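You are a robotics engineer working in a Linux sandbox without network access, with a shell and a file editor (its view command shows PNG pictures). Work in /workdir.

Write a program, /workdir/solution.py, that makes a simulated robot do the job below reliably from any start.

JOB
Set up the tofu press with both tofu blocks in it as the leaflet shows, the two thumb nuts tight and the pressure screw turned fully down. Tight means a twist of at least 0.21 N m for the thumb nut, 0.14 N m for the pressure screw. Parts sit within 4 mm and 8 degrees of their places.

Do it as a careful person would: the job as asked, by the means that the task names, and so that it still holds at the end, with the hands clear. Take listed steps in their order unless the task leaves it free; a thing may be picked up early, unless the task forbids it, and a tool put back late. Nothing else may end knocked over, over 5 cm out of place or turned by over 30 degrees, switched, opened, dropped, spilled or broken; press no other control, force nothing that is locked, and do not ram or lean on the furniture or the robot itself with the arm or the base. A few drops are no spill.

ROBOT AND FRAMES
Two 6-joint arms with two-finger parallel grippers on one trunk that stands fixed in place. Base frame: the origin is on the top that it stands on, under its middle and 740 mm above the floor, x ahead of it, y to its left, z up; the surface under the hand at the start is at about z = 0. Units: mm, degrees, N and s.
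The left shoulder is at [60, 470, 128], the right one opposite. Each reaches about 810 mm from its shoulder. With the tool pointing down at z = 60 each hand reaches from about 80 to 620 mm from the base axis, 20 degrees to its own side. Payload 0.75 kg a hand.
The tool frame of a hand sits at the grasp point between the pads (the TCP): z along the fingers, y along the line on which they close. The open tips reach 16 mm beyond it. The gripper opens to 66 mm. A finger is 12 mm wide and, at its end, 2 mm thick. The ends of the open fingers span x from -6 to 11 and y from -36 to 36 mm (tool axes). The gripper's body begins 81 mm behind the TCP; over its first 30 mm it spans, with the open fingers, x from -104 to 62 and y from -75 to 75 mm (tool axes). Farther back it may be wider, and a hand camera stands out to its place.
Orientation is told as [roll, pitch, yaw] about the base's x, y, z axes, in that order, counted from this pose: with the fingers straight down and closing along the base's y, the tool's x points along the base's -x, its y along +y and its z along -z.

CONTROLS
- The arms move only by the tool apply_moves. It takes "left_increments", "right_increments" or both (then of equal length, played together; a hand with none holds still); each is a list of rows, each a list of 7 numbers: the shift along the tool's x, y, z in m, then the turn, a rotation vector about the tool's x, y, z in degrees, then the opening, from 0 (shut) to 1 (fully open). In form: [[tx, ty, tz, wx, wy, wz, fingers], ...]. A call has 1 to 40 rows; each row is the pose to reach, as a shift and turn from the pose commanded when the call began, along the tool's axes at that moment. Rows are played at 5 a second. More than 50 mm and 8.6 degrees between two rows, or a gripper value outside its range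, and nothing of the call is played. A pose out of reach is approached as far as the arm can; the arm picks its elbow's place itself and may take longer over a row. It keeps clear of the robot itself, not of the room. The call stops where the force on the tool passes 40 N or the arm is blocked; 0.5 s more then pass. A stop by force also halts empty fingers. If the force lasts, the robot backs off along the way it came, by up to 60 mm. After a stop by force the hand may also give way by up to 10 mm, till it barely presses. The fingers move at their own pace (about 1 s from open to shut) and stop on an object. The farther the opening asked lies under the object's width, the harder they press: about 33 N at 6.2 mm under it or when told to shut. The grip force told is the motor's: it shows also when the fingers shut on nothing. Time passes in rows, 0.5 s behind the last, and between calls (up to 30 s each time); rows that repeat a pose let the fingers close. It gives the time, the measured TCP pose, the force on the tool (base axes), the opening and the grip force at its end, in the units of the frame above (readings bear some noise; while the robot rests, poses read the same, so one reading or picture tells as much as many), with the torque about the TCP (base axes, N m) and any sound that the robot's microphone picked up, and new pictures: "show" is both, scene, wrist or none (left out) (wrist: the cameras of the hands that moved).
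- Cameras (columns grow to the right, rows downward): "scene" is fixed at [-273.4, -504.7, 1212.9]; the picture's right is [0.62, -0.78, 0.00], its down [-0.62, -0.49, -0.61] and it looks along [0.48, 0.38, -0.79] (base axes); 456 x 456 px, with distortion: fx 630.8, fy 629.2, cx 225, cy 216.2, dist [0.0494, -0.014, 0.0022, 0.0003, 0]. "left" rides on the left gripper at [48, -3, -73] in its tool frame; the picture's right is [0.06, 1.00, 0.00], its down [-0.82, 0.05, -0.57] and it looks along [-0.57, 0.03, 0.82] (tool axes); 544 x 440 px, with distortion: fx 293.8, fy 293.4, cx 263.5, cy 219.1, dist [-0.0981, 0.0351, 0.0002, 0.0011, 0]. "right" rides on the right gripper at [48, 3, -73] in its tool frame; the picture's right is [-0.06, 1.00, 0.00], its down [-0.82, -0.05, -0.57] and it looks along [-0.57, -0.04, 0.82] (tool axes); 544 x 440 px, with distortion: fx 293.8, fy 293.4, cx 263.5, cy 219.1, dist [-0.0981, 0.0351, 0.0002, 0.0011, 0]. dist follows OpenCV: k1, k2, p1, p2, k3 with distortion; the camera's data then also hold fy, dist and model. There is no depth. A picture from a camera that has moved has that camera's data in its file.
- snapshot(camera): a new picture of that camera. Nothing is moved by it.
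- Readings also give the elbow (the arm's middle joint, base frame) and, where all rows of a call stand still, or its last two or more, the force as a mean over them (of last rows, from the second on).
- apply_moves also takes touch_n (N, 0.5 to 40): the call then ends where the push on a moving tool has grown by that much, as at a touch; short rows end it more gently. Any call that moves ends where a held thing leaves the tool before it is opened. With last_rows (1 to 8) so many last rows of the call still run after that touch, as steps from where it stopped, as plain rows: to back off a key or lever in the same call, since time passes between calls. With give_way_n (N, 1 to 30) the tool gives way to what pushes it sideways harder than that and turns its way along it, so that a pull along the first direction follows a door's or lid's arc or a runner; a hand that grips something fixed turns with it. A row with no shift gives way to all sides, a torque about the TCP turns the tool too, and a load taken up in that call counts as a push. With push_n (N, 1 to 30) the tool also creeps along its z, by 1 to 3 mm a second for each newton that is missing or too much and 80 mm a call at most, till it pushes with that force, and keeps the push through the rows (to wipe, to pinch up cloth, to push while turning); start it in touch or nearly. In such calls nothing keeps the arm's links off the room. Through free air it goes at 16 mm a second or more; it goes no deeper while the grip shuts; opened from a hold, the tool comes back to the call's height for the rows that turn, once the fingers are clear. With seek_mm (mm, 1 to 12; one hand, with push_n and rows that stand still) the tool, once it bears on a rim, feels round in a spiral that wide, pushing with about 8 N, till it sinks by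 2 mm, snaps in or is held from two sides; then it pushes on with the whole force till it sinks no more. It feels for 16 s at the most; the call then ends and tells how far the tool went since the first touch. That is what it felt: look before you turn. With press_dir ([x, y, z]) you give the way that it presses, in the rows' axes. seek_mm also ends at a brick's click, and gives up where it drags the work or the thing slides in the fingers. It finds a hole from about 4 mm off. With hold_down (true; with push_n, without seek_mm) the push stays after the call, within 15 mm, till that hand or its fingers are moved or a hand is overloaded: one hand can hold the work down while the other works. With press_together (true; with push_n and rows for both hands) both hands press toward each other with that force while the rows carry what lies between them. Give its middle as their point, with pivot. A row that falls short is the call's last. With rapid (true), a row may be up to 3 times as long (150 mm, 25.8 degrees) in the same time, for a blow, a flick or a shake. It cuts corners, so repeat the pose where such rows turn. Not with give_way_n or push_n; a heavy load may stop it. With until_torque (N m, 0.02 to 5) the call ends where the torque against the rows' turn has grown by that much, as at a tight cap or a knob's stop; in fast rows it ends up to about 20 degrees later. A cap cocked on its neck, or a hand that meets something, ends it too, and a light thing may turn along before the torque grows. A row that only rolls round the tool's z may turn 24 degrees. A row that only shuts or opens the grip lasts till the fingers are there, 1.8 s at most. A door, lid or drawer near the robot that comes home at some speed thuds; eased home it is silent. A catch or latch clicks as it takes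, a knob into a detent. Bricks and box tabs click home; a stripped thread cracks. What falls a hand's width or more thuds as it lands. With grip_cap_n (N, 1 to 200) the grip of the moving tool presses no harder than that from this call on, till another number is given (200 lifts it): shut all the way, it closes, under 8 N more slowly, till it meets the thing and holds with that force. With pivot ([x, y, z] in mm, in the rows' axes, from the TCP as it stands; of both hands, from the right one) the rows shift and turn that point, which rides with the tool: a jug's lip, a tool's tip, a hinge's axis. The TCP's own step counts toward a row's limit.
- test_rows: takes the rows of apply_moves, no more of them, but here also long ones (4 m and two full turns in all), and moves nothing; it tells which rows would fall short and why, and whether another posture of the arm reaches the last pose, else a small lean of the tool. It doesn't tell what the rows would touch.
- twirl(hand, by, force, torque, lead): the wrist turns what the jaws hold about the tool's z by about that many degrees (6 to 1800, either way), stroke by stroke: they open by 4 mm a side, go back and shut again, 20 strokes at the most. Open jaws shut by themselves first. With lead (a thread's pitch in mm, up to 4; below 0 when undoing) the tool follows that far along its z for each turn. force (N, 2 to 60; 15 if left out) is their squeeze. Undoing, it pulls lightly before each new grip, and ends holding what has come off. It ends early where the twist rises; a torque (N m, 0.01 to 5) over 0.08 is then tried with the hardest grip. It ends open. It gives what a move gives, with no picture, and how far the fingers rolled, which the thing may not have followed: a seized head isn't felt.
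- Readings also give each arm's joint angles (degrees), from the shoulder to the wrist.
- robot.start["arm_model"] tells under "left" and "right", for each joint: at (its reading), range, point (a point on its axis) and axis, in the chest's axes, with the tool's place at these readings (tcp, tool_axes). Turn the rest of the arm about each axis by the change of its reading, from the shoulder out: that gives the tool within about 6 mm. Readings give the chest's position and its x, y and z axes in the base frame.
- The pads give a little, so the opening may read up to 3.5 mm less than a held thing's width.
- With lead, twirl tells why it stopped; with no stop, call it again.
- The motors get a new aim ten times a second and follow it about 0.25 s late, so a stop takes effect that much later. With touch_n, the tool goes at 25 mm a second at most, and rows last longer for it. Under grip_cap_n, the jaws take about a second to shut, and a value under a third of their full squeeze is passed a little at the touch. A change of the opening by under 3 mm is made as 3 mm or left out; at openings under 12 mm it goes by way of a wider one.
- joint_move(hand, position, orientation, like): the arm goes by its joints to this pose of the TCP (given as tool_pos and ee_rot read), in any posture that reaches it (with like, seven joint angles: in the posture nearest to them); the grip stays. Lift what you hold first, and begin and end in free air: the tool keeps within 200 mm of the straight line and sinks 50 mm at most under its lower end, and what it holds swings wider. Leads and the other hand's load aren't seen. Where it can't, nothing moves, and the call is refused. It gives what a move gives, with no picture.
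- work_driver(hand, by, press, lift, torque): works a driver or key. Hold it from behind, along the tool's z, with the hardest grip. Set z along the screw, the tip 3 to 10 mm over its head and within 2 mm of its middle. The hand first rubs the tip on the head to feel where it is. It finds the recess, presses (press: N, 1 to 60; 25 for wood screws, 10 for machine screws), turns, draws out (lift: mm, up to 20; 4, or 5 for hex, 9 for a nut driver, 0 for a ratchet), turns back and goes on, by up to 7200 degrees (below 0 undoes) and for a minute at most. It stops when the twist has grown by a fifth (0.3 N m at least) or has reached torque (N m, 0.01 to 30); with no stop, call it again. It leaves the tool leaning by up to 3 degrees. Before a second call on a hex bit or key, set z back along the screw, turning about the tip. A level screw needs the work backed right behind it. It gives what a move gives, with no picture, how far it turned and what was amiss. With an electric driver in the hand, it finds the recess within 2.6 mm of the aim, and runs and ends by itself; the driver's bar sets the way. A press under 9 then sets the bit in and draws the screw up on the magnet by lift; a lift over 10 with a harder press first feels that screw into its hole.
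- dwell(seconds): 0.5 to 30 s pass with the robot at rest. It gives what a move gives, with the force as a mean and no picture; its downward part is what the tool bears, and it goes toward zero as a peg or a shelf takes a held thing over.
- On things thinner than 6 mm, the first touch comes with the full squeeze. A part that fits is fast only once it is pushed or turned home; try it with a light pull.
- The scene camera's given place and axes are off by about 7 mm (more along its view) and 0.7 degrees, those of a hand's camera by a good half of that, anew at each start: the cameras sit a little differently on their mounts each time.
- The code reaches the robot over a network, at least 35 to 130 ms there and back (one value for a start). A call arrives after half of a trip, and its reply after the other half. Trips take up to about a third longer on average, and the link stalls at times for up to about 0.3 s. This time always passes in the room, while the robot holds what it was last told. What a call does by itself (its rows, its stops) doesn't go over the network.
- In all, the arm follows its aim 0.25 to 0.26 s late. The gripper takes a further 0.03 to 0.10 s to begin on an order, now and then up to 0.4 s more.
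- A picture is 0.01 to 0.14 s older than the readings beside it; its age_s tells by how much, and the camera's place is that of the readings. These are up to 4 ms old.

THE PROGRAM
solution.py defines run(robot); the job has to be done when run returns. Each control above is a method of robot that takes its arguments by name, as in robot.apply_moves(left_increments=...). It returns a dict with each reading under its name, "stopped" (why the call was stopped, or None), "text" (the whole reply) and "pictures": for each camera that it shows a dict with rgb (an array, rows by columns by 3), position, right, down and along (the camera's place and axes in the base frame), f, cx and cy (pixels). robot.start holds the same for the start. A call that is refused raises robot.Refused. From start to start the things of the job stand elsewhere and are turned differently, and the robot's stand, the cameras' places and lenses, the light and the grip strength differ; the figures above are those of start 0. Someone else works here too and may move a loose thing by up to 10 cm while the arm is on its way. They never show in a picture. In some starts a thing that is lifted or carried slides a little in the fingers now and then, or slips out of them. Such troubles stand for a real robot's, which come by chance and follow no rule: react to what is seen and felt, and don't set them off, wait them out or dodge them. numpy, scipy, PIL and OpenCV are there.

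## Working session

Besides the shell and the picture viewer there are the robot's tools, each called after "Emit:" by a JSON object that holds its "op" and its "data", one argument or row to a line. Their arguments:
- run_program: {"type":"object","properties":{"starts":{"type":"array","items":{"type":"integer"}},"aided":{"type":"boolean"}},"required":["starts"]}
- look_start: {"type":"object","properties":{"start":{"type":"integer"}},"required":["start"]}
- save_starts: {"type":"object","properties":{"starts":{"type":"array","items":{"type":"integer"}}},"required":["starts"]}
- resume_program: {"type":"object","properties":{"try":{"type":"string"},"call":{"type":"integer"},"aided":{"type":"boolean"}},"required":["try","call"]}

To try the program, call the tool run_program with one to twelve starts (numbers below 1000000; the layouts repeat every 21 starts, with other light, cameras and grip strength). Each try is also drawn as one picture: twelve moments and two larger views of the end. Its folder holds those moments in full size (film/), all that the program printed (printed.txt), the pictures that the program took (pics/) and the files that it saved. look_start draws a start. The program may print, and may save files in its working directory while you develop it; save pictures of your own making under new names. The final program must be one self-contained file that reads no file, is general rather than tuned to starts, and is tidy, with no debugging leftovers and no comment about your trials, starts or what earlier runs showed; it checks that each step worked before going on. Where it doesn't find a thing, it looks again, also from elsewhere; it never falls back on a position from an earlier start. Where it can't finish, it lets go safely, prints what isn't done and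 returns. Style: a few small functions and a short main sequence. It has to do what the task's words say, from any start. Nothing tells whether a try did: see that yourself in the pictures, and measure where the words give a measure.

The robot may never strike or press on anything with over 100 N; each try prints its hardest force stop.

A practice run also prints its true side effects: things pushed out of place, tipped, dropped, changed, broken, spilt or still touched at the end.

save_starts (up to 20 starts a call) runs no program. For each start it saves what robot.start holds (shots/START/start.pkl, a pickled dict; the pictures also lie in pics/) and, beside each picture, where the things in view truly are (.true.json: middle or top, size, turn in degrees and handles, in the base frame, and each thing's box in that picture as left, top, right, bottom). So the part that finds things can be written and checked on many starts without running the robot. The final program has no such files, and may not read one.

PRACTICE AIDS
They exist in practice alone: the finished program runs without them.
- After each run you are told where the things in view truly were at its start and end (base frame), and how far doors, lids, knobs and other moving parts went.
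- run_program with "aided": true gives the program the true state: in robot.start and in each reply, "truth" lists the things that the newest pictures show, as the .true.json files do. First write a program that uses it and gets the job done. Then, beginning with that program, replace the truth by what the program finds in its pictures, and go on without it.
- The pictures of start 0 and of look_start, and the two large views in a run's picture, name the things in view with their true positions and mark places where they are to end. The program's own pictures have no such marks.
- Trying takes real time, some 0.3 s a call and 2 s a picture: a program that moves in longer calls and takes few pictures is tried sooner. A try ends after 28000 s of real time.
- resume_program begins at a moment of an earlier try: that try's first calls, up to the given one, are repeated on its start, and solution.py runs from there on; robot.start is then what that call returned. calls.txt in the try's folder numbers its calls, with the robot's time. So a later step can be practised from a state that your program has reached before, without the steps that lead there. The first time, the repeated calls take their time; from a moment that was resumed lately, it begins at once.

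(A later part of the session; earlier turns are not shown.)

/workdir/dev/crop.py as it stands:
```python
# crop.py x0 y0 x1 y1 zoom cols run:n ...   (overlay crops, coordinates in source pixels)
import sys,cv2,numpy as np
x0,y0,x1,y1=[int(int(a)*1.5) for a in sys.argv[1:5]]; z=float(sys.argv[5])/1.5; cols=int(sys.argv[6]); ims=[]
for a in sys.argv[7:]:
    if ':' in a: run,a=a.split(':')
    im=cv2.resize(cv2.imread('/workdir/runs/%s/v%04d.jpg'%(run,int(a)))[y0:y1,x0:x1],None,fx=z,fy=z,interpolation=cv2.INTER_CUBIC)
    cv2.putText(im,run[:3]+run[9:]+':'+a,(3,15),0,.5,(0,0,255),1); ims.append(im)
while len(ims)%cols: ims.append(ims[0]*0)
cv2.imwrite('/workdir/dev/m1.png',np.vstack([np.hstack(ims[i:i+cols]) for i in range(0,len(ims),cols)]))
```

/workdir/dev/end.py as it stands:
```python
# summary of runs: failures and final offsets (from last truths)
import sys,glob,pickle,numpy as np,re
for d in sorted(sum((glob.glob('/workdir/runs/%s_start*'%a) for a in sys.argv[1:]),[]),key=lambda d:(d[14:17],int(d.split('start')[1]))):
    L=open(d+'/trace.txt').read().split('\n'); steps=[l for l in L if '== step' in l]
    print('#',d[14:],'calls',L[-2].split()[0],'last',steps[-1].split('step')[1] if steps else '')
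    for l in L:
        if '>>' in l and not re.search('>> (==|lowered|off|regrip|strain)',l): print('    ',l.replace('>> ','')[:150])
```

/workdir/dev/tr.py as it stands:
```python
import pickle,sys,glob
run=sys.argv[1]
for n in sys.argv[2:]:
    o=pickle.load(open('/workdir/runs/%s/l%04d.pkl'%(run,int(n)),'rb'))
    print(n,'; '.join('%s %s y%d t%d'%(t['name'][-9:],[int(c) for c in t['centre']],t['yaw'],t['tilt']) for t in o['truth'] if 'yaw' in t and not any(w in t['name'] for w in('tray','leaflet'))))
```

```bash
cd /workdir && cat src/b_vision.py; cat dev/hooks.py; cat dev/build.sh dev/ed.py dev/t.sh
```

```text
# ---------------------------------------------------------------- pictures

TIP, FINGER_TINT = 16.6, (.09, 0, -.18)
FINGER = np.array([[13.8, 16, -15.4], [7.4, 1.9, 16.6], [7.4, 0, 16.6],
                   [-2.4, -.1, 16.6], [-17.8, 4.2, -25.4]])


class View:
    """One picture of a wrist camera; poses are counted in the camera's axes."""

    def __init__(self, picture):
        self.image = (picture['rgb'].astype(np.float32) / 255) ** 2.2
        self.logs = np.log(cv2.GaussianBlur(picture['rgb'].astype(np.float32), (0, 0), .8) + 12)
        self.focal = np.array([picture['f'], picture.get('fy', picture['f'])])
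        self.centre = np.array([picture['cx'], picture['cy']])
        self.lens = picture['dist']
        self.free = np.pad(np.ones(np.subtract(self.image.shape[:2], 8), np.uint8), 4)
        self.maps = {}

    def pixels(self, points):
        depth = np.maximum(points[..., 2], 1e-3)
        x, y = points[..., 0] / depth, points[..., 1] / depth
        r = np.minimum(x * x + y * y, 4)
        k1, k2, p1, p2, k3 = self.lens
        scale = 1 + r * (k1 + r * (k2 + r * k3)) + 2 * (p1 * y + p2 * x)
        return np.stack([x * scale + p2 * r, y * scale + p1 * r], -1) * self.focal + self.centre

    def cells(self, points):
        pixels = np.clip(self.pixels(points) + .5, 0, np.subtract(self.free.shape[::-1], 1))
        return pixels[..., 1].astype(int), pixels[..., 0].astype(int)

    def mask_fingers(self, mount, opening):
        corners = np.r_[[FINGER[0] + [0, 70, 0]], FINGER, [1.6 * FINGER[4] - .6 * FINGER[3]]]
        outline = np.concatenate([np.linspace(a, b, 6) for a, b in zip(corners, corners[1:])])
        for side in (1, -1):
            pixels = self.pixels(apply(inv(mount), (outline + [0, opening / 2, 0]) * [1, side, 1]))
            pixels = np.r_[pixels, [[pixels[-1, 0], 2000], [pixels[0, 0], 2000]]].astype(np.int32)
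            cv2.fillPoly(self.free, [pixels], 0)
            cv2.polylines(self.free, [pixels], True, 0, 7)

    def balance_colour(self):
        """Takes out the cast that the masked fingers show."""
        red, green, blue = np.median(self.logs[self.free == 0], 0)
        self.logs -= np.clip(.8 * (np.array([red, green, blue]) - green - FINGER_TINT), -.1, .1)

    def edges_within(self, reach):
        if reach not in self.maps:
            disc = cv2.getStructuringElement(cv2.MORPH_ELLIPSE, (2 * reach + 1,) * 2)
            self.maps[reach] = np.array([cv2.dilate(one, disc) for one in self.edges_within(0)]) if reach else self.edges()
        return self.maps[reach]

    def edges(self):
        """For sixteen directions, how surely such an edge runs through each pixel."""
        mean = self.logs.mean(2, keepdims=True)
        vivid = mean + 2.5 * (self.logs - mean)
        gx, gy = (cv2.Sobel(vivid, -1, *order, scale=1 / 8) for order in ((1, 0), (0, 1)))
        ways = 1j * gx - gy
        doubled, rising = (ways ** 2).mean(2), ways.mean(2)
        sure = self.free / (abs(doubled) + .025 ** 2) / (abs(doubled) + 1e-9)
        turns = np.exp(-1j * np.pi / 8 * np.arange(16)).astype(np.complex64)
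        return np.uint8([255 * sure * np.maximum((doubled * turn ** 2).real, 0) ** 2
                         * ((rising * turn).real > 0) for turn in turns])

    def likeness(self, shape, poses):
        """How well the picture has the shape's colour at each of these poses, 0 to 1."""
        cells = self.cells(apply(poses, shape.spots))
        red, green, blue = np.moveaxis(self.logs[cells], -1, 0)
        off = (np.stack([green, red - green, blue - green], -1) - shape.colour[0]) / shape.colour[1]
        free = self.free[cells]
        return ((free / (1 + (off ** 2).sum(-1) / 6)).sum(1) + .45) / (free.sum(1) + .75)

    def rate(self, sight, poses, reach, samples=150):
        """How well edges and colour fit the sight at each of these poses, 0 to 1."""
        thinned = slice(None, None, len(sight.points) // samples + 1)
        points = apply(poses, sight.points[thinned])
        ahead = sight.tangents[thinned] @ poses[:, :3, :3].swapaxes(1, 2)
        way = ahead[..., :2] * points[..., 2:] - points[..., :2] * ahead[..., 2:]
        bins = np.rint(np.arctan2(way[..., 1], way[..., 0]) * 8 / np.pi).astype(int)
        cells, maps = self.cells(points), self.edges_within(reach)
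        edges = np.maximum(maps[(bins % 16, *cells)], maps[((bins + 8) % 16, *cells)] * sight.doubts[thinned])
        free = self.free[cells]
        count = .85 * free.sum(1) + .15 * free.shape[1] + 1
        return .7 * (edges * free).sum(1) / 255 / count + .3 * self.likeness(sight, poses)

    def polish(self, shape, pose, spread, covers=()):
        """The best rating and pose near this pose; spread is a covariance of the search."""
        root = np.linalg.cholesky(spread + 1e-6 * np.eye(6)).T
        blur = np.sqrt(np.trace(spread[:3, :3])) * self.focal[0] / norm(pose[:3, 3]) / 3
        best = np.zeros(6)
        for scale in (1, .5, .25, .15, .08):
            steps = best + RANDOM.normal(size=(300, 6)) * scale * (np.arange(300) > 0)[:, None]
            sight = shape.seen_from(pose @ twist(*best @ root), covers)
            ratings = self.rate(sight, pose @ twists(steps @ root), int(min(blur * scale, 6)))
            best = steps[(ratings - .003 * (steps ** 2).sum(1)).argmax()]
        pose = pose @ twist(*best @ root)
        return self.rate(shape.seen_from(pose, covers), pose[None], 1)[0], pose

    def edge_offsets(self, pixels, normals, doubts, reach):
        """Distance along each normal to the nearest clear edge, and that edge's contrast."""
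        steps = np.arange(-reach - 1, reach + 1.01, .5)
        line = pixels[:, None] + steps[:, None] * normals[:, None]
        profile = sum(cv2.remap(self.image, np.float32(line + k * normals[:, None, ::-1] * [1, -1]),
                                None, cv2.INTER_CUBIC, borderMode=cv2.BORDER_REPLICATE)
                      for k in (-1, 0, 1))
        change = profile[:, 2:] - profile[:, :-2]
        slope = norm(change, axis=2) * np.where(change.sum(2) > 0, 1, doubts[:, None] ** 2)
        before, peak, after, steps = slope[:, :-2], slope[:, 1:-1], slope[:, 2:], steps[2:-2]
        contrast = peak / (norm(profile[:, 2:-2], axis=2) + .1) * ((peak >= before) & (peak > after))
        best = (np.sqrt(contrast) * np.exp(-(steps / reach) ** 2)).argmax(1)
        before, peak, after, contrast = (a[np.arange(len(best)), best]
                                         for a in (before, peak, after, contrast))
        fine = (before - after) / np.minimum(before - 2 * peak + after, -1e-9)
        return steps[best] + np.clip(fine, -1, 1) / 4, contrast

    def fit(self, edges, blur, pose, expected, spread, reaches=(4, 3, 3, 3)):
        """Draws edges (points, tangents, doubts) onto those of the picture, starting at pose.

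        Gives the pose, the edges' information matrix and gradient there, and the share that fits.
        """
        (points, tangents, doubts), stiffness = edges, inv(spread)
        noise = np.hypot(.3, blur * self.focal[0] / apply(pose, points)[:, 2])
        for reach in reaches:
            pixels = self.pixels(apply(pose, points))
            normals = unit(self.pixels(apply(pose, points + .1 * tangents)) - pixels)[:, ::-1] * [1, -1]
            offsets, contrast = self.edge_offsets(pixels, normals, doubts, reach)
            moved = self.pixels(apply(pose @ twists(.01 * np.eye(6)), points))
            slopes = ((moved - pixels) * normals).sum(-1).T / .01
            clear = np.minimum(contrast / .08, 1) ** 2
            step, pull = np.zeros(6), stiffness @ between(pose, expected)
            for width in np.linspace(reach / 2, 0, 5):
                weights = clear / (1 + ((offsets - slopes @ step) / (noise + width)) ** 2)
                weighted = slopes.T * weights / noise ** 2 / (1 + weights.sum() / 20)
                step = np.linalg.solve(weighted @ slopes + stiffness, weighted @ offsets + pull)
            pose, offsets = pose @ twist(*step), offsets - slopes @ step
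        return pose, weighted @ slopes, weighted @ offsets, np.mean(clear * (abs(offsets) < noise + .7))

    def find_mount(self, given, opening):
        """The camera's true place on the hand, from the outline of the open fingers."""
        pieces = [(np.linspace(.92 * FINGER[a] + .08 * FINGER[b], FINGER[b], 10), FINGER[b] - FINGER[a])
                  for a, b in ((1, 0), (3, 4))]
        pieces.append((np.linspace(FINGER[2], FINGER[3], 7)[1:-1], FINGER[3] - FINGER[2]))
        points = np.concatenate([line for line, _ in pieces]) + [0, opening / 2, 0]
        tangents = unit(np.concatenate([0 * line + way for line, way in pieces]))
        points, tangents = (np.r_[a, a * [1, -1, 1]] for a in (points, tangents))
        shifts = np.array(list(product(range(-10, 11), range(-10, 11), range(-20, 21, 2))))
        placed = apply(inv(given), points) + shifts[:, None]
        outward = np.cross(placed.mean(0), tangents @ given[:3, :3])
        outward *= np.repeat([1, -1, -1, -1, 1, 1], [10, 10, 5] * 2)[:, None]
        inner, outer = (self.logs.mean(2)[self.cells(placed + s * .8 * unit(outward))] for s in (-1, 1))
        best = shifts[abs(np.clip(outer - inner, -.5, .5).sum(1)).argmax()]
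        spread = np.diag(np.repeat([5., .2], 3) ** 2)
        edges = points, tangents, np.ones(len(points))
        return inv(self.fit(edges, .05, twist(*best) @ inv(given), inv(given), spread, (6, 3, 2))[0])


# ---------------------------------------------------------------- what is known

HELD, LYING = (2.5, .5, 2.5, 2, 4, 2), (4, 4, 1.5, .3, .3, 5)
Match = namedtuple('Match', 'share rating points fit')


class Belief:
    """A Kalman filter over the small errors of the arms and of the parts' poses."""

    def __init__(self):
        self.mean, self.spread, self.parts = np.zeros(0), np.zeros((0, 0)), []

    def add(self, sigmas):
        index = len(self.mean) + np.arange(len(sigmas))
        self.mean, self.spread = np.pad(self.mean, (0, len(index))), np.pad(self.spread, (0, len(index)))
        self.forget(index, sigmas)
        return index

    def forget(self, index, sigmas, keep=0.):
        self.mean[index] *= keep
        self.spread[index] *= keep
        self.spread[:, index] *= keep
        self.spread[index, index] += (1 - keep ** 2) * np.square(sigmas)

    def slopes(self, function, mean, index):
        """A pose as a function of the errors, and its Jacobian."""
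        pose, jacobian = function(mean), np.zeros((6, len(mean)))
        for k in index:
            jacobian[:, k] = between(pose, function(mean + .01 * (np.arange(len(mean)) == k))) / .01
        return pose, jacobian

    def update(self, function, index, measured, information, gradient):
        mean = self.mean
        for _ in range(3):
            pose, jacobian = self.slopes(function, mean, index)
            gain = self.spread @ jacobian.T @ inv(np.eye(6) + information @ jacobian @ self.spread @ jacobian.T)
            off = between(measured, pose) + jacobian @ (self.mean - mean)
            mean = self.mean + gain @ (gradient - information @ off)
        spread = self.spread - gain @ information @ jacobian @ self.spread
        self.mean, self.spread = mean, (spread + spread.T) / 2


class Part:
    """A thing of the job: lying somewhere, held by an arm, or set on another part."""

    def __init__(self, belief, name, shape):
        self.belief, self.name, self.shape = belief, name, shape
        self.index, self.anchor, self.carrier = belief.add(np.ones(6)), None, None
        self.lost_at, self.taken_with, self.missed_with = None, None, []
        belief.parts.append(self)

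    def put(self, anchor, sigmas=None, carrier=None, slack=None):
        """Takes anchor as the pose on the carrier; slack is how it may shift there by mishap."""
        self.anchor, self.carrier, held = anchor, carrier, isinstance(carrier, Arm)
        self.pivot = twist(z=TIP - 4) if held else twist(*anchor[:3, 3])
        self.slack = np.array(slack or (HELD if held else LYING), float)
        self.belief.forget(self.index, self.slack if sigmas is None else sigmas)

    @property
    def known(self):
        return self.anchor is not None and (not isinstance(self.carrier, Part) or self.carrier.known)

    def lose(self):
        self.lost_at, self.anchor, self.carrier = self.pose(), None, None

    def loosen(self, share):
        self.belief.spread[self.index, self.index] += (share * self.slack) ** 2

    def indices(self):
        return np.r_[self.index, self.carrier.indices()] if isinstance(self.carrier, Part) else self.index

    def local(self, mean=None):
        errors = (self.belief.mean if mean is None else mean)[self.index]
        return self.pivot @ twist(*errors) @ inv(self.pivot) @ self.anchor

    def pose(self, mean=None):
        return self.carrier.pose(mean) @ self.local(mean) if self.carrier else self.local(mean)

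    def look(self):
        squeezed = self.shape is TOFU and isinstance(self.carrier, Arm)
        return tofu_shape(round(self.carrier.opening)) if squeezed else self.shape


def observe(arm, view, part):
    """Corrects the belief by the part's edges; false if the part isn't about where it was."""
    belief, index = arm.belief, np.r_[arm.index, part.indices()]
    covers = [(other.look(), inv(arm.camera()) @ other.pose()) for other in belief.parts
              if other.known and other is not part]

    def relative(mean):
        return inv(arm.camera(mean)) @ part.pose(mean)

    def match_as(shape, spread):
        rating, pose = view.polish(shape, expected, 2 * spread, covers)
        sight = shape.seen_from(pose, covers)
        shown = view.free[view.cells(apply(pose, sight.points))] > 0
        if shown.sum() < 10 or rating < .48:
            return Match(0, rating, shown.sum(), None)
        *fit, share = view.fit([values[shown] for values in sight[:3]], shape.blur, pose, expected, spread)
        return Match(share, rating, shown.sum(), fit)

    def match(spread):
        lit = match_as(part.look(), spread)
        shaded = match_as(part.look().in_shade(), spread) if lit.share < .75 else lit
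        return shaded if shaded.share > max(lit.share + .1, .65) else lit

    expected, jacobian = belief.slopes(relative, belief.mean, index)
    spread = jacobian @ belief.spread @ jacobian.T + 1e-4 * np.eye(6)
    slack = 4 * jacobian[:, part.index] * part.slack ** 2 @ jacobian[:, part.index].T
    best = match(spread)
    if best.share < .9:
        moved = match(spread + slack)
        if moved.share > .6 and moved.share + moved.rating > best.share + best.rating + .1 + 4 / moved.points:
            best = moved
            part.loosen(2)
    if best.share > .5:
        belief.update(relative, index, *best.fit)
    return best.share > .5


def search(arm, view, shape, rest, middle, allowed):
    """The best rating and pose of a shape that rests in this way around middle, where allowed."""
    into, step = inv(arm.camera()), max(2.5, shape.radius / 9)
    grid = np.array(list(product(np.arange(-260, 260, step), repeat=2))) + middle
    near = into @ twists(np.c_[grid, np.zeros((len(grid), 4))]) @ rest.pose
    grid = grid[allowed(grid) & (view.likeness(shape, near) > .22)]
    reach = int(step * view.focal[0] / norm(apply(into, np.r_[middle, 0])) * .6 + .5)
    seeds = []
    for turn in rest.turns:
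        poses = np.tile(twist(rz=turn) @ rest.pose, (len(grid), 1, 1))
        poses[:, :2, 3] += grid
        poses = into @ poses
        poses = poses[view.likeness(shape, poses) > .3]
        if len(poses):
            ratings = np.concatenate([view.rate(shape.seen_from(some[len(some) // 2]), some, min(reach, 8), 60)
                                      for some in np.array_split(poses, len(poses) // 1500 + 1)])
            seeds += [(ratings[k], poses[k]) for k in np.argsort(-ratings)[:200 // len(rest.turns)]]
    picks = []
    for _, pose in sorted(seeds, key=lambda seed: -seed[0]):
        if all(norm(between(pose, other)) > 4 * step for other in picks) and len(picks) < 8:
            picks.append(pose)
    spread = np.diag(np.square(rest.slack)) * (step / 5) ** 2
    rating, pose = max((view.polish(shape, pose, spread) for pose in picks),
                       key=lambda found: found[0], default=(0, np.eye(4)))
    return rating, inv(into) @ pose, rest.slack

# ================= development hooks
import pickle, traceback, time, os
np.set_printoptions(precision=1,suppress=True,linewidth=200)
exec(open('/workdir/dev/viz.py').read())
class Proxy:
    def __init__(s,r): s.r=r; s.n=0; s.start=r.start; s.Refused=r.Refused; s.truth=[]; s.out=open('trace.txt','w')
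    def __getattr__(s,k):
        f=getattr(s.r,k)
        def g(**kw):
            s.n+=1; rep=f(**kw); s.truth=rep.get('truth') or s.truth
            if k=='snapshot': s.pic=rep['pictures'][kw['camera']]
            elif k=='test_rows': T('test',rep['text'][:400])
            else:
                h=kw.get('hand') or ('left' if 'left_increments' in kw else 'right')
                extra=[l for l in rep['text'].split('\n') if not l.startswith(('t:','stops so','left_','right_','chest','left joints','right joints'))]
                T(k[:5],h[0],np.array(rep[h+'_tool_pos']),'F',np.array(rep[h+'_ft_force']),'M',rep[h+'_moment'][2],'op',rep[h+'_opening'],rep[h+'_grasp_force'],{a:b for a,b in kw.items() if 'incr' not in a and a!='hand'} or '',*extra)
            return rep
        return g
PX=None
def T(*a): _print(PX.n,*a,file=PX.out,flush=True)
_print=print
def print(*a):
    T('>>',*a)
    if LOUD: _print(PX.n,*a)
Q=[]
_polish=View.polish; _fit=View.fit
def polish(*a): r=_polish(*a); Q.append('r%.2f'%r[0]); return r
def fit(*a): r=_fit(*a); Q.append('s%.2f/%d'%(r[3],len(a[1][0]))); return r
View.polish=polish; View.fit=fit
_observe=observe
def observe(arm,view,part):
    Q.clear(); b4=part.local(); ok=_observe(arm,view,part)
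    if ok or Q!=['r0.18']*2: T('   obs',part.name,ok,*Q,'shift',between(b4,part.local()),'at',part.pose()[:3,3])
    return ok
_lower=lower
def lower(arm,place,h,*a):
    r=_lower(arm,place,h,*a); T('>> lowered',arm.held.name,h,(arm.held.pose()-seated(place))[:3,3],between(arm.held.pose(),seated(place))[3:]); return r
_offset=offset
def offset(arm,part,place):
    r=_offset(arm,part,place); T('>> off',part.name,r); return r
_regrip=regrip
_strain=strain
def strain(arm): r=_strain(arm); T('>> strain',round(r,2)); return r
def regrip(arm,part,place,*a):
    r=_regrip(arm,part,place,*a); T('>> regrip',(part.pose()-seated(place))[:3,3]); return r
_posts=posts_of
def posts_of(b): r=_posts(b); T('   posts',r.ravel()); return r
_glide=Arm.glide
def glide(s,goal,point=ORIGIN,way=-UP):
    r=_glide(s,goal,point,way); T('   glide',r,apply(goal,point)-apply(s.pose(),point),between(s.pose(),goal)[3:]); return r
Arm.glide=glide
_search=search
def search(arm,view,shape,*a):
    r=_search(arm,view,shape,*a); T('   search',[k for k,v in globals().items() if v is shape][0],round(r[0],2),r[1][:3,3]); return r
_look=Arm.look; LAST=[]
def flush():
    while LAST:
        arm,view,n,pic,truth=LAST.pop(); pickle.dump(dict(n=n,pic=pic,truth=truth,side=arm.side,cam=arm.camera(),tcp=arm.pose(),mount=arm.mount,opening=arm.opening,parts=[(p.name,p.pose(),isinstance(p.carrier,Arm)) for p in arm.belief.parts if p.known]),open('l%04d.pkl'%n,'wb')); cv2.imwrite('v%04d.jpg'%n,draw(arm,view,arm.belief.parts,1.5),[1,85])
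def look(s):
    flush(); v=_look(s); T('   bias',s.belief.mean[s.bias],s.belief.mean[s.sag][3:5]); LAST.append((s,v,PX.n,PX.pic,PX.truth)); return v
Arm.look=look
_play=Arm.play
def play(s,*a,**k): flush(); return _play(s,*a,**k)
Arm.play=play
NAMES='BASE PAN MOLD TOFU PLATE BAR WASHER NUT SCREW HOLDER'.split()
def save(b,k):
    st={'n':PX.n,'k':k,'working':b.working and b.working.side,'mean':b.left.belief.mean,'spread':b.left.belief.spread,
        'arms':[{a:v for a,v in vars(x).items() if a not in('robot','belief','held','hold')} for x in(b.left,b.right)],
        'parts':[{a:((getattr(v,'side',None) or b.left.belief.parts.index(v)+1) if a=='carrier' and v else v) for a,v in vars(p).items() if a not in('belief','shape')} for p in b.left.belief.parts]}
    try: pickle.dump(st,open('ck%d.pkl'%k,'wb'))
    except Exception as e: _print('ck',e)
def load(path):
    st=pickle.load(open(path,'rb')); PX.start=pickle.load(open('/workdir/shots/0/start.pkl','rb')); b=Bench(PX); B=b.left.belief
    B.mean,B.spread=st['mean'],st['spread']
    if 'sag' not in st['arms'][0]:
        for d,x in zip(st['arms'],(b.left,b.right)): d['sag']=B.add([.01,.01,.01,1,1,.01]); d['index']=np.r_[d['index'],d['sag']]; d['load']=x.torques(d['joints'])
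    for x,d in zip((b.left,b.right),st['arms']): vars(x).update(d)
    for p,d in zip(B.parts,st['parts']):
        vars(p).update(d)
        if isinstance(p.carrier,str): p.carrier=getattr(b,p.carrier); p.carrier.held=p
        elif p.carrier: p.carrier=B.parts[p.carrier-1]
    b.working=st.get('working') and getattr(b,st['working'])
    PX.n=st['n']; return b,st['k']
def run(robot):
    global PX; PX=Proxy(robot); T0=time.time()
    import cProfile; PROF=cProfile.Profile(time.process_time) if os.path.exists('/workdir/dev/PROF') else None
    if PROF: PROF.enable()
    b,k0=load(RESUME) if RESUME else (Bench(PX),0)
    try:
        for k,(name,step) in list(enumerate(steps(b)))[k0:STOP]:
            save(b,k); print('== step',k,name)
            if not manage(b,name,step): break
        save(b,STOP); print('== end')
        if 'after' in globals(): after(b)
        elif STOP==99:
            for arm in (b.left,b.right): succeeds('withdrawing',withdraw,arm)
    except Exception: _print(PX.n,traceback.format_exc()[-700:])
    flush(); T('   cpu',time.process_time(),'wall',time.time()-T0); _print('last step',k,name,'calls',PX.n)
    if PROF: PROF.disable(); PROF.dump_stats('prof.out')
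#!/bin/bash
# usage: build.sh [stop] [resume.pkl] [extra.py]
cd /workdir; cat src/[a-e]_*.py > solution.py
echo "STOP=${1:-99}; RESUME='${2:+/workdir/$2}'; LOUD=${LOUD:-1}" >> solution.py
cat dev/hooks.py $3 >> solution.py
[ -n "$2" ] && python3 -c "import pickle;print('resume at call',pickle.load(open('$2','rb'))['n'])"
python3 -m py_compile solution.py
A='/workdir/src/a_geometry.py';B='/workdir/src/b_vision.py';C='/workdir/src/c_arm.py';D='/workdir/src/d_skills.py';J='/workdir/src/e_job.py';H='/workdir/dev/hooks.py'
def sub(f,a,b,n=1):
    s=open(f).read(); assert s.count(a)>=1,(f,a); open(f,'w').write(s.replace(a,b) if n==0 else s.replace(a,b,n))
def cut(f,a,b,new):
    s=open(f).read(); i=s.index(a); j=s.index(b,i) if b else len(s); open(f,'w').write(s[:i]+new+s[j:])
#!/bin/bash
# t.sh run from to [width]
awk -v a=$2 -v b=$3 '$1>=a && $1<=b' /workdir/runs/$1/trace.txt | grep -v bias | cut -c1-${4:-150}
```

```bash
cd /workdir && ls runs/045 | head -20; ls runs/ | tail -30; python3 dev/end.py 045
```

```text
043_start10
043_start11
043_start13
043_start2
043_start4
043_start5
043_start6
043_start7
043_start8
043_start9
044_start14
044_start26
044_start30
044_start34
044_start42
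044_start46
044_start70
044_start74
044_start90
044_start94
045_start14
045_start26
045_start30
045_start34
045_start42
045_start46
045_start70
045_start74
045_start90
045_start94
# 045_start14 calls 866 last  11 pressure screw
     58 drip pan: the drip pan is no longer there
     384 first nut: the right arm was stopped: stopped in row 5 (right hand): the held thing left the tool; the commanded pose is now the measured one
     824 pressure screw: the pressure screw does not sit right
# 045_start26 calls 1110 last  11 pressure screw
     711 first nut: the thumb nut does not get tight
# 045_start30 calls 875 last  11 pressure screw
     88 drip pan: the fingers shut to 0 mm on the drip pan
     535 first nut: the fingers could not get round the thumb nut
# 045_start34 calls 947 last  11 pressure screw
     91 mold: the mold is no longer there
     726 pressure screw: the right arm was stopped: stopped in row 14 (right hand): the force on the tool passed its limit at 46 N (the readings are from a
# 045_start42 calls 1402 last  11 pressure screw
     62 drip pan: the fingers shut to 0 mm on the drip pan
     250 pressing plate: the right arm was stopped: stopped in row 5 (right hand): the held thing left the tool; the commanded pose is now the measured one
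     350 first washer: the washer is not seen in the fingers
     807 second nut: the fingers shut to 35 mm on the thumb nut
     1172 second nut: the thumb nut does not get tight
     1295 pressure screw: the pressure screw is not seen on its thread
     1320 pressure screw: the right arm has no way to reach there
     1345 pressure screw: the right arm has no way to reach there
     1370 pressure screw: the right arm has no way to reach there
     1395 pressure screw: the right arm has no way to reach there
# 045_start46 calls 750 last  11 pressure screw
     159 second tofu block: the tofu block is no longer there
     695 pressure screw: the right arm was stopped: stopped in row 14 (right hand): the force on the tool passed its limit at 40 N (the readings are from a
     707 pressure screw: the right arm was stopped: stopped in row 13 (right hand): the force on the tool passed its limit at 40 N (the readings are from a
     719 pressure screw: the right arm was stopped: stopped in row 13 (right hand): the force on the tool passed its limit at 40 N (the readings are from a
     731 pressure screw: the right arm was stopped: stopped in row 15 (right hand): the force on the tool passed its limit at 40 N (the readings are from a
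     743 pressure screw: the right arm was stopped: stopped in row 15 (right hand): the force on the tool passed its limit at 40 N (the readings are from a
# 045_start70 calls 1005 last  11 pressure screw
# 045_start74 calls 253 last  4 second tofu block
     205 second tofu block: the tofu block does not sit right
     216 second tofu block: the fingers could not get round the tofu block
     226 second tofu block: the fingers could not get round the tofu block
     236 second tofu block: the fingers could not get round the tofu block
     246 second tofu block: the fingers could not get round the tofu block
# 045_start90 calls 681 last  11 pressure screw
     639 pressure screw: the right arm refused to move: row 13 steps farther than a row can; nothing moved
     648 pressure screw: the right arm refused to move: row 13 steps farther than a row can; nothing moved
     657 pressure screw: the right arm refused to move: row 12 steps farther than a row can; nothing moved
     666 pressure screw: the right arm refused to move: row 13 steps farther than a row can; nothing moved
     675 pressure screw: the right arm refused to move: row 12 steps farther than a row can; nothing moved
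# 045_start94 calls 910 last  11 pressure screw
     85 mold: the mold is no longer there
     142 first tofu block: the left arm was stopped: stopped in row 6 (left hand): the held thing left the tool; the commanded pose is now the measured onels: cannot access 'runs/045': No such file or directory
```

```bash
cd /workdir && dev/t.sh 045_start74 100 125 190 | grep -v "^[0-9]* appl" | head -40; echo ......; dev/t.sh 045_start74 180 216 190
```

```text
100    obs mold True r0.75 s0.88/173 r0.70 s0.82/181 shift [ 0.1 -0.  -0.   0.   0.5 -0. ] at [368.  304.5  43.1]
101 test every row is in reach
103    obs base True r0.58 s1.00/77 shift [-0.3 -0.1 -0.  -0.  -0.  -0.1] at [237.5 -16.9   0.4]
103    obs mold True r0.72 s0.78/224 r0.73 s0.85/233 shift [ 0.   0.1 -0.   0.1  0.  -0. ] at [239.7 -13.9  80.8]
109    glide True [-0.2  1.5 -1.2] [ 0.  -0.1 -0.3]
109 >> lowered mold 21 [ 0.2 -1.5 22.2] [-0.   0.1  0.3]
110    obs base True r0.54 s0.97/70 shift [-0.1  0.1  0.  -0.  -0.   0. ] at [237.5 -17.    0.4]
110    obs mold True r0.71 s0.71/221 r0.75 s0.73/223 r0.71 s0.88/229 shift [ 0.   0.3 -0.2  0.1  0.1  0.3] at [237.9 -18.6  47.9]
112    glide True [ 0.  -2.   2.5] [ 0.6 -0.   0. ]
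112 >> lowered mold 9 [-0.   2.   6.5] [ 0.6  0.  -0. ]
115    glide True [ 0.4  1.2 -1.1] [-0.1  0.2 -0. ]
117 >> lowered mold 0.0 [-0.2 -0.8  1.2] [-0.  -0.4 -0.2]
122    obs base True r0.68 s0.89/193 r0.66 s0.88/193 shift [ 0.1 -0.2  0.   0.   0.   0.1] at [237.5 -16.8   0.4]
122    obs mold True r0.77 s0.91/278 shift [0.4 1.1 0.7 0.2 0.1 0.1] at [237.  -17.9  27. ]
122 >> off mold [0.4 1.1 0.7 0.2 0.1 0.1]
122 >> == step 3 first tofu block
123 test every row is in reach
125    obs tofu block True r0.80 s0.95/66 shift [-0.1 -0.1  0.3  0.  -0.1 -0.1] at [461.3 253.6   5. ]
125    obs tofu block False r0.18 r0.18 r0.31 r0.34 shift [-0. -0.  0. -0. -0.  0.] at [487.4 353.1   3.7]
......
180 test every row is in reach
181 apply l [260.6 -19.3 171.7] F [-4.2 11.3 -4.7] M -0.1 op 48.0 3.0 
182    obs base True r0.65 s0.89/83 r0.63 s0.87/82 shift [-0.3  0.2 -0.   0.   0.  -0. ] at [237.6 -17.    0.3]
182    obs mold True r0.60 s0.79/118 r0.60 s0.78/120 shift [ 0.  0. -0. -0.  0.  0.] at [236.8 -18.2  27.3]
182    obs tofu block True r0.53 s0.86/51 r0.54 s0.82/52 shift [ 0.1 -0.  -0.  -0.  -0.4  0.1] at [264.7 -20.3 131. ]
183 apply l [258.1 -18.7 149.2] F [  4.5 -12.5   1.5] M 0.05 op 48.0 2.7 
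184 apply l [259.8 -17.1 145.8] F [  5.5 -12.1   2. ] M -0.06 op 48.0 3.2 
185 apply l [259.4 -18.2 143.8] F [ 3.6 -9.3  0.3] M 0.03 op 48.0 3.0 
186 apply l [259.4 -18.3 138.8] F [  4.5 -10.4   2. ] M 0.05 op 48.0 2.8 
187 apply l [259.4 -17.6 136. ] F [  4.2 -10.    1.2] M -0.04 op 48.0 2.6 
187    glide True [ 0.2 -0.3  0.2] [0.2 0.2 0.1]
187 >> lowered tofu block 60 [-0.2  0.3 59.8] [-0.2  0.2 -0.1]
188    obs base True r0.63 s0.81/116 r0.62 s0.87/115 shift [-0.1 -0.1  0.  -0.   0.  -0. ] at [237.3 -17.    0.3]
188    obs mold True r0.59 s0.78/82 r0.57 s0.80/83 shift [ 0. -0. -0. -0. -0.  0.] at [236.8 -18.1  27.3]
188    obs tofu block True r0.58 s0.82/50 r0.58 s0.81/50 shift [ 0.   0.   0.   0.  -0.2  0. ] at [263.  -18.7  95.3]
189 apply l [259.6 -18.5 133.7] F [ 2.5 -8.5  1.8] M 0.03 op 48.0 2.8 
190 apply l [259.2 -17.8 125.6] F [  3.7 -10.2   0.9] M -0.03 op 48.0 2.6 
191 apply l [260.1 -17.8 124.3] F [ 2.8 -4.5  0.8] M -0.05 op 48.0 3.0 
191    glide True [-0.7  0.1  0.1] [0.1 0.6 0.1]
191 >> lowered tofu block 48 [ 0.8 -0.1 47.9] [-0.1  0.6 -0.1]
192 apply l [258.7 -16.1 115.6] F [ 0.2 -1.2  0.5] M 0.01 op 48.0 3.1 
193 apply l [259.  -16.9 113.5] F [-1.9  4.6  0.1] M 0.09 op 48.0 3.0 
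194 apply l [259.6 -19.3 105. ] F [ 2.  -3.8  0.3] M -0.07 op 48.0 2.5 
195 apply l [259.7 -17.2 102.5] F [-2.3  4.3 -0.6] M 0.02 op 48.0 2.5 
196 apply l [260.2 -18.3 100.4] F [ 1.4 -2.2  1.9] M 0.01 op 48.0 2.8 
197 apply l [259.8 -16.9  92.4] F [ 0.2 -3.   0.3] M 0.01 op 48.0 3.4 
198 apply l [259.1 -17.7  90. ] F [ 0.3 -1.9  1.5] M 0.01 op 48.0 2.9 
199 apply l [259.1 -17.2  85.7] F [1.  0.4 1.6] M 0.0 op 48.0 2.5 
200 apply l [259.3 -17.9  83. ] F [ 0.5 -1.2  0.6] M -0.02 op 48.0 3.3 
200    glide True [0.1 0.5 1.3] [0.1 0.4 0. ]
200 >> lowered tofu block 8 [-0.  -0.5  6.7] [-0.1  0.4 -0. ]
201 apply l [258.8 -17.3  80.9] F [-0.8  0.8  0.8] M -0.03 op 59.0 0.1 
202 apply l [258.8 -17.3  80.7] F [0.6 1.2 0.9] M -0.05 op 59.0 0.0 
203 apply l [257.3 -16.8 123.3] F [ 0.3  1.2 -2.9] M -0.04 op 59.0 0.2 
204 apply l [257.3 -17.3 125.8] F [ 0.1  3.2 -3.8] M -0.04 op 66.0 0.0 
205    obs base True r0.67 s0.90/190 shift [-0.1 -0.1 -0.   0.  -0.  -0. ] at [237.3 -16.9   0.3]
205    obs mold True r0.71 s0.88/203 r0.70 s0.89/201 shift [-0. -0. -0. -0.  0.  0.] at [236.9 -18.1  27.3]
205    obs tofu block True r0.68 s0.82/50 r0.78 s0.91/45 shift [  3.2  -2.3   2.7  -4.3 -10.8  -1.5] at [266.1 -21.   38. ]
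205 >> off tofu block [  3.2  -2.3   2.7  -4.3 -10.8  -1.5]
205 >> second tofu block: the tofu block does not sit right
206 apply l [257.3 -17.7 126.5] F [-0.1  2.  -2.1] M -0.09 op 66.0 0.1 
207 apply l [255.9 -17.3 175.3] F [-3.7 11.2 -3.3] M -0.08 op 66.0 0.1 
208 apply r [ 258.1 -424.2  262.4] F [ 0.4 -0.3 -0.2] M 0.0 op 66.0 0.1 
209 test left hand would fall short: row 3, 4 (row 3: joint 6 at its end (1 is at the shoulder); short by 4.0 mm and 72.0 degrees; another posture of the arm reaches the last pose)
210 test every row is in reach
211 apply l [246.3 -12.2 140.5] F [ 3.1 -9.7  1. ] M -0.02 op 66.0 0.0 
212    obs tofu block True r0.83 s0.83/36 r0.79 s0.97/41 shift [-0.1  0.4 -1.3  0.3  0.6 -0.1] at [266.3 -20.8  36.6]
212    obs base True r0.68 s0.89/170 r0.63 s0.91/164 shift [-0.  -0.   0.   0.  -0.  -0.1] at [237.5 -17.1   0.3]
212    obs drip pan True r0.63 s0.95/44 shift [ 0.1  0.2  0.2  0.1 -0.1 -0.1] at [237.2 -17.   22.9]
212    obs mold True r0.71 s0.89/202 r0.71 s0.89/202 shift [-0. -0.  0. -0.  0. -0.] at [237.1 -18.2  27.2]
212    obs tofu block True r0.69 s0.96/25 shift [ 0.  -0.4  0.1  0.3 -0.   0. ] at [211.1 -17.2  35.3]
213 apply l [250.1 -14.  103.5] F [ 1.  -1.8  3.4] M 0.05 op 66.0 0.1 
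214    obs tofu block True r0.73 s0.86/35 r0.74 s0.95/40 shift [-0.1  0.5 -0.2  0.9  0.2 -0. ] at [266.4 -20.3  36.1]
214    obs base True r0.60 s0.85/121 r0.58 s0.83/121 shift [ 0.  0.  0.  0. -0. -0.] at [237.4 -17.1   0.3]
214    obs drip pan True r0.76 s1.00/34 shift [ 0.1  0.1  0.1  0.  -0.   0. ] at [237. -17.  23.]
214    obs mold True r0.72 s0.90/184 shift [ 0.   0.   0.1 -0.   0.   0. ] at [237.3 -18.2  27.3]
214    obs tofu block True r0.69 s1.00/26 shift [-0.1 -0.   0.1  0.   0.1 -0. ] at [211.3 -17.1  35.4]
215 apply l [250.3 -15.2 102.3] F [-3.2  8.8  1.5] M 0.03 op 65.8 0.1 
216 apply l [251.5 -17.5 101.5] F [-1.7  2.9  9.5] M -0.14 op 65.8 0.1 
216    glide False [  4.4   1.2 -24.1] [-0.7  0.1  0.1]
216 >> second tofu block: the fingers could not get round the tofu block
```

```bash
cd /workdir && python3 dev/crop.py 100 60 720 600 1 3 045_start74:188 045_start74:205 045_start74:212 && python3 dev/tr.py 045_start74 122 188 205 212 | cut -c1-200 | head -40
```

```text
122 ress base [228, -20, 71] y-2 t0; drip pan [228, -20, 32] y-2 t0; tofu mold [228, -21, 57] y-2 t0; ofu block [455, 250, 24] y-94 t0; ing plate [263, -300, 19] y-90 t0; cross bar [343, -293, 12] y-8
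188 ress base [228, -20, 71] y-2 t0; drip pan [228, -20, 32] y-2 t0; tofu mold [228, -21, 57] y-2 t0; ofu block [254, -22, 114] y178 t0; ofu block [202, -20, 54] y-2 t0; ing plate [263, -300, 19] y-90
205 ress base [228, -20, 71] y-2 t0; drip pan [228, -20, 32] y-2 t0; tofu mold [228, -21, 57] y-2 t0; ofu block [253, -21, 54] y178 t0; ofu block [202, -20, 54] y-2 t0; ing plate [263, -300, 19] y-90 
212 ress base [228, -20, 71] y-2 t0; drip pan [228, -20, 32] y-2 t0; tofu mold [228, -21, 57] y-2 t0; ofu block [253, -21, 54] y178 t0; ofu block [202, -20, 54] y-2 t0; ing plate [263, -300, 19] y-90 
```

View /workdir/dev/m1.png

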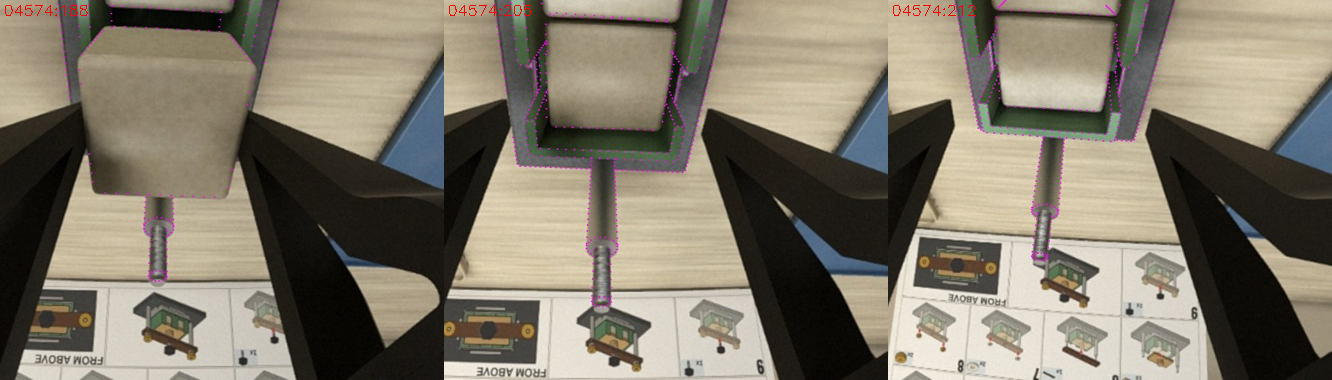

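```bash
cd /workdir && dev/t.sh 045_start30 76 98 170 | cut -c1-150; echo ....; dev/t.sh 045_start42 50 64 150; python3 dev/tr.py 045_start30 79 81 | tr ';' '\n' | grep pan;  python3 dev/tr.py 045_start42 53 55 | tr ';' '\n' | grep pan
```

```text
76 test every row is in reach
77 apply l [205.3 293.   90.4] F [ 0.6 -0.7  2.9] M 0.02 op 65.5 0.1 
78    obs drip pan True r0.90 s0.82/261 r0.90 s0.83/260 shift [ 0.1 -0.1 -0.   0.1  0.1 -0.1] at [244.6 268.    3.7]
78    obs mold True r0.55 s0.97/70 shift [ 0.2 -0.2  0.5 -0.  -0.  -0.1] at [348.2 269.5   3.7]
79 apply l [205.2 291.5  56.2] F [ 0.7 -0.8  1.9] M -0.08 op 24.4 0.0 
80    obs drip pan True r0.24 r0.37 r0.45 r0.68 s0.67/151 shift [-51.4  17.1  -0.   -0.2  -0.4  -1.2] at [228.2 216.    3.4]
80    obs mold False r0.37 r0.37 r0.37 r0.35 shift [ 0.  0.  0. -0.  0.  0.] at [348.1 269.4   3.7]
81 apply l [187.7 242.5  51.6] F [-1.4  4.3  1.4] M -0.02 op 18.3 0.1 
82 apply l [188.9 241.3  47.4] F [-0.6  0.2  2.3] M 0.06 op 18.3 0.0 
83 apply l [187.7 241.3  41.9] F [-0.3 -1.5  1.8] M 0.02 op 18.3 0.0 
84 apply l [188.1 242.9  37.8] F [ 0.5 -1.3  1.3] M -0.02 op 18.3 0.1 
85 apply l [187.7 242.8  34.3] F [ 0.5 -1.   2.2] M 0.02 op 18.3 0.0 
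86 apply l [187.4 241.4  29.3] F [ 0.7 -0.3  2.7] M -0.01 op 18.3 0.1 
86    glide True [0.6 0.9 0.3] [-0.2  0.2  0.1]
87 apply l [186.3 242.2  28.3] F [ 1.3 -0.2  4.3] M -0.05 op 0.0 23.7 {'grip_cap_n': 200}
88 apply l [186.3 242.2  28.3] F [ 0.9 -1.5  5.8] M 0.0 op 0.0 23.4 
88 >> drip pan: the fingers shut to 0 mm on the drip pan
89 apply l [186.4 242.2  28.3] F [ 0.6 -0.7  0. ] M 0.03 op 11.9 0.1 
90 apply l [186.  242.1  80.4] F [-1.   0.4 -3. ] M 0.04 op 11.9 0.1 
91 apply r [ 258.6 -424.4  261.4] F [-0.4 -0.1 -0.9] M 0.01 op 66.1 0.0 
92 apply l [207.8 253.2 257.4] F [-2.1  1.7 -3. ] M 0.03 op 11.9 0.1 
93    obs mold True r0.81 s0.97/285 shift [ 0.   0.1 -0.   0.  -0.   0. ] at [348.  269.5   3.6]
93    obs tofu block True r0.85 s0.98/47 shift [ 0.1 -0.2 -0.5 -0.   0.   0. ] at [442.4 333.9   4.3]
93    search PAN 0.84 [248.  217.3   4.6]
93    search TOFU 0.65 [230.9 249.9   3.5]
94 apply l [236.6 234.2 121.1] F [-0.3 -0.8  2.6] M -0.07 op 11.9 0.1 
95    search PAN 0.88 [248.6 216.9   4. ]
95    obs drip pan True r0.88 s0.79/211 r0.85 s0.78/208 shift [ 0.4  0.2 -0.3 -0.   0.   0.3] at [248.3 217.2   3.7]
96 test every row is in reach
97 apply l [208.9 242.8  90.6] F [ 0.3 -0.4  2.8] M 0.02 op 65.8 0.1 
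98    obs drip pan True r0.90 s0.86/262 r0.89 s0.86/263 shift [ 0.   0.2  0.2  0.   0.1 -0. ] at [248.2 217.2   4. ]
....
50    search PAN 0.84 [254.4 358.3   3.5]
50    obs drip pan True r0.84 s0.88/255 r0.84 s0.88/254 shift [ 0.1  0.3 -0.   0.   0.   0.2] at [254.2 358.5   3.4]
51 test left hand would fall short: row 3 (row 3: the arm would meet the robot's body; short by 16.0 mm and 0.0 degrees; no clear posture reaches the 
52 test every row is in reach
53 apply l [211.1 337.2  90.6] F [0.5 0.8 1.1] M -0.07 op 65.7 0.2 
54    obs drip pan True r0.78 s0.87/255 r0.77 s0.87/256 shift [ 0.1 -0.1  0.1  0.   0.  -0. ] at [254.3 358.5   3.6]
55 apply l [211.4 338.4  55.8] F [-0.8 -1.3  2.5] M 0.04 op 24.2 0.0 
56    obs drip pan True r0.31 r0.38 r0.49 s0.75/159 shift [-18.7   9.7   6.5  -0.4   0.2   9.1] at [241.8 341.6  10.1]
57 apply l [201.5 314.1  49.9] F [-3.   3.1  0.9] M -0.06 op 18.3 0.0 
58 apply l [202.3 313.2  46.3] F [ 0.5 -0.4  3. ] M 0.07 op 18.3 0.0 
59 apply l [203.  314.8  41.2] F [0.  0.2 2.2] M 0.01 op 18.3 0.2 
60 apply l [202.3 315.4  36.8] F [ 0.9 -0.5  2.2] M -0.02 op 18.3 0.0 
60    glide True [ 0.1 -1.1 -0.3] [-0.1  0.3 -0. ]
61 apply l [201.7 314.7  35.7] F [-0.6 -1.4  1.8] M 0.07 op 0.0 24.9 {'grip_cap_n': 200}
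62 apply l [201.6 314.8  35.6] F [-0.6  0.2  1.2] M -0.01 op 0.0 24.7 
62 >> drip pan: the fingers shut to 0 mm on the drip pan
63 apply l [201.7 315.5  35.2] F [ 1.9 -1.1  0.5] M -0.01 op 12.1 0.1 
64 apply l [202.5 314.3  88.3] F [-0.8 -0.9 -1.9] M 0.0 op 12.1 0.1 Traceback (most recent call last):
  File "/workdir/dev/tr.py", line 4, in <module>
    o=pickle.load(open('/workdir/runs/%s/l%04d.pkl'%(run,int(n)),'rb'))
                  ~~~~^^^^^^^^^^^^^^^^^^^^^^^^^^^^^^^^^^^^^^^^^^^^^^^^
FileNotFoundError: [Errno 2] No such file or directory: '/workdir/runs/045_start30/l0079.pkl'
Traceback (most recent call last):
  File "/workdir/dev/tr.py", line 4, in <module>
    o=pickle.load(open('/workdir/runs/%s/l%04d.pkl'%(run,int(n)),'rb'))
                  ~~~~^^^^^^^^^^^^^^^^^^^^^^^^^^^^^^^^^^^^^^^^^^^^^^^^
FileNotFoundError: [Errno 2] No such file or directory: '/workdir/runs/045_start42/l0053.pkl'
```

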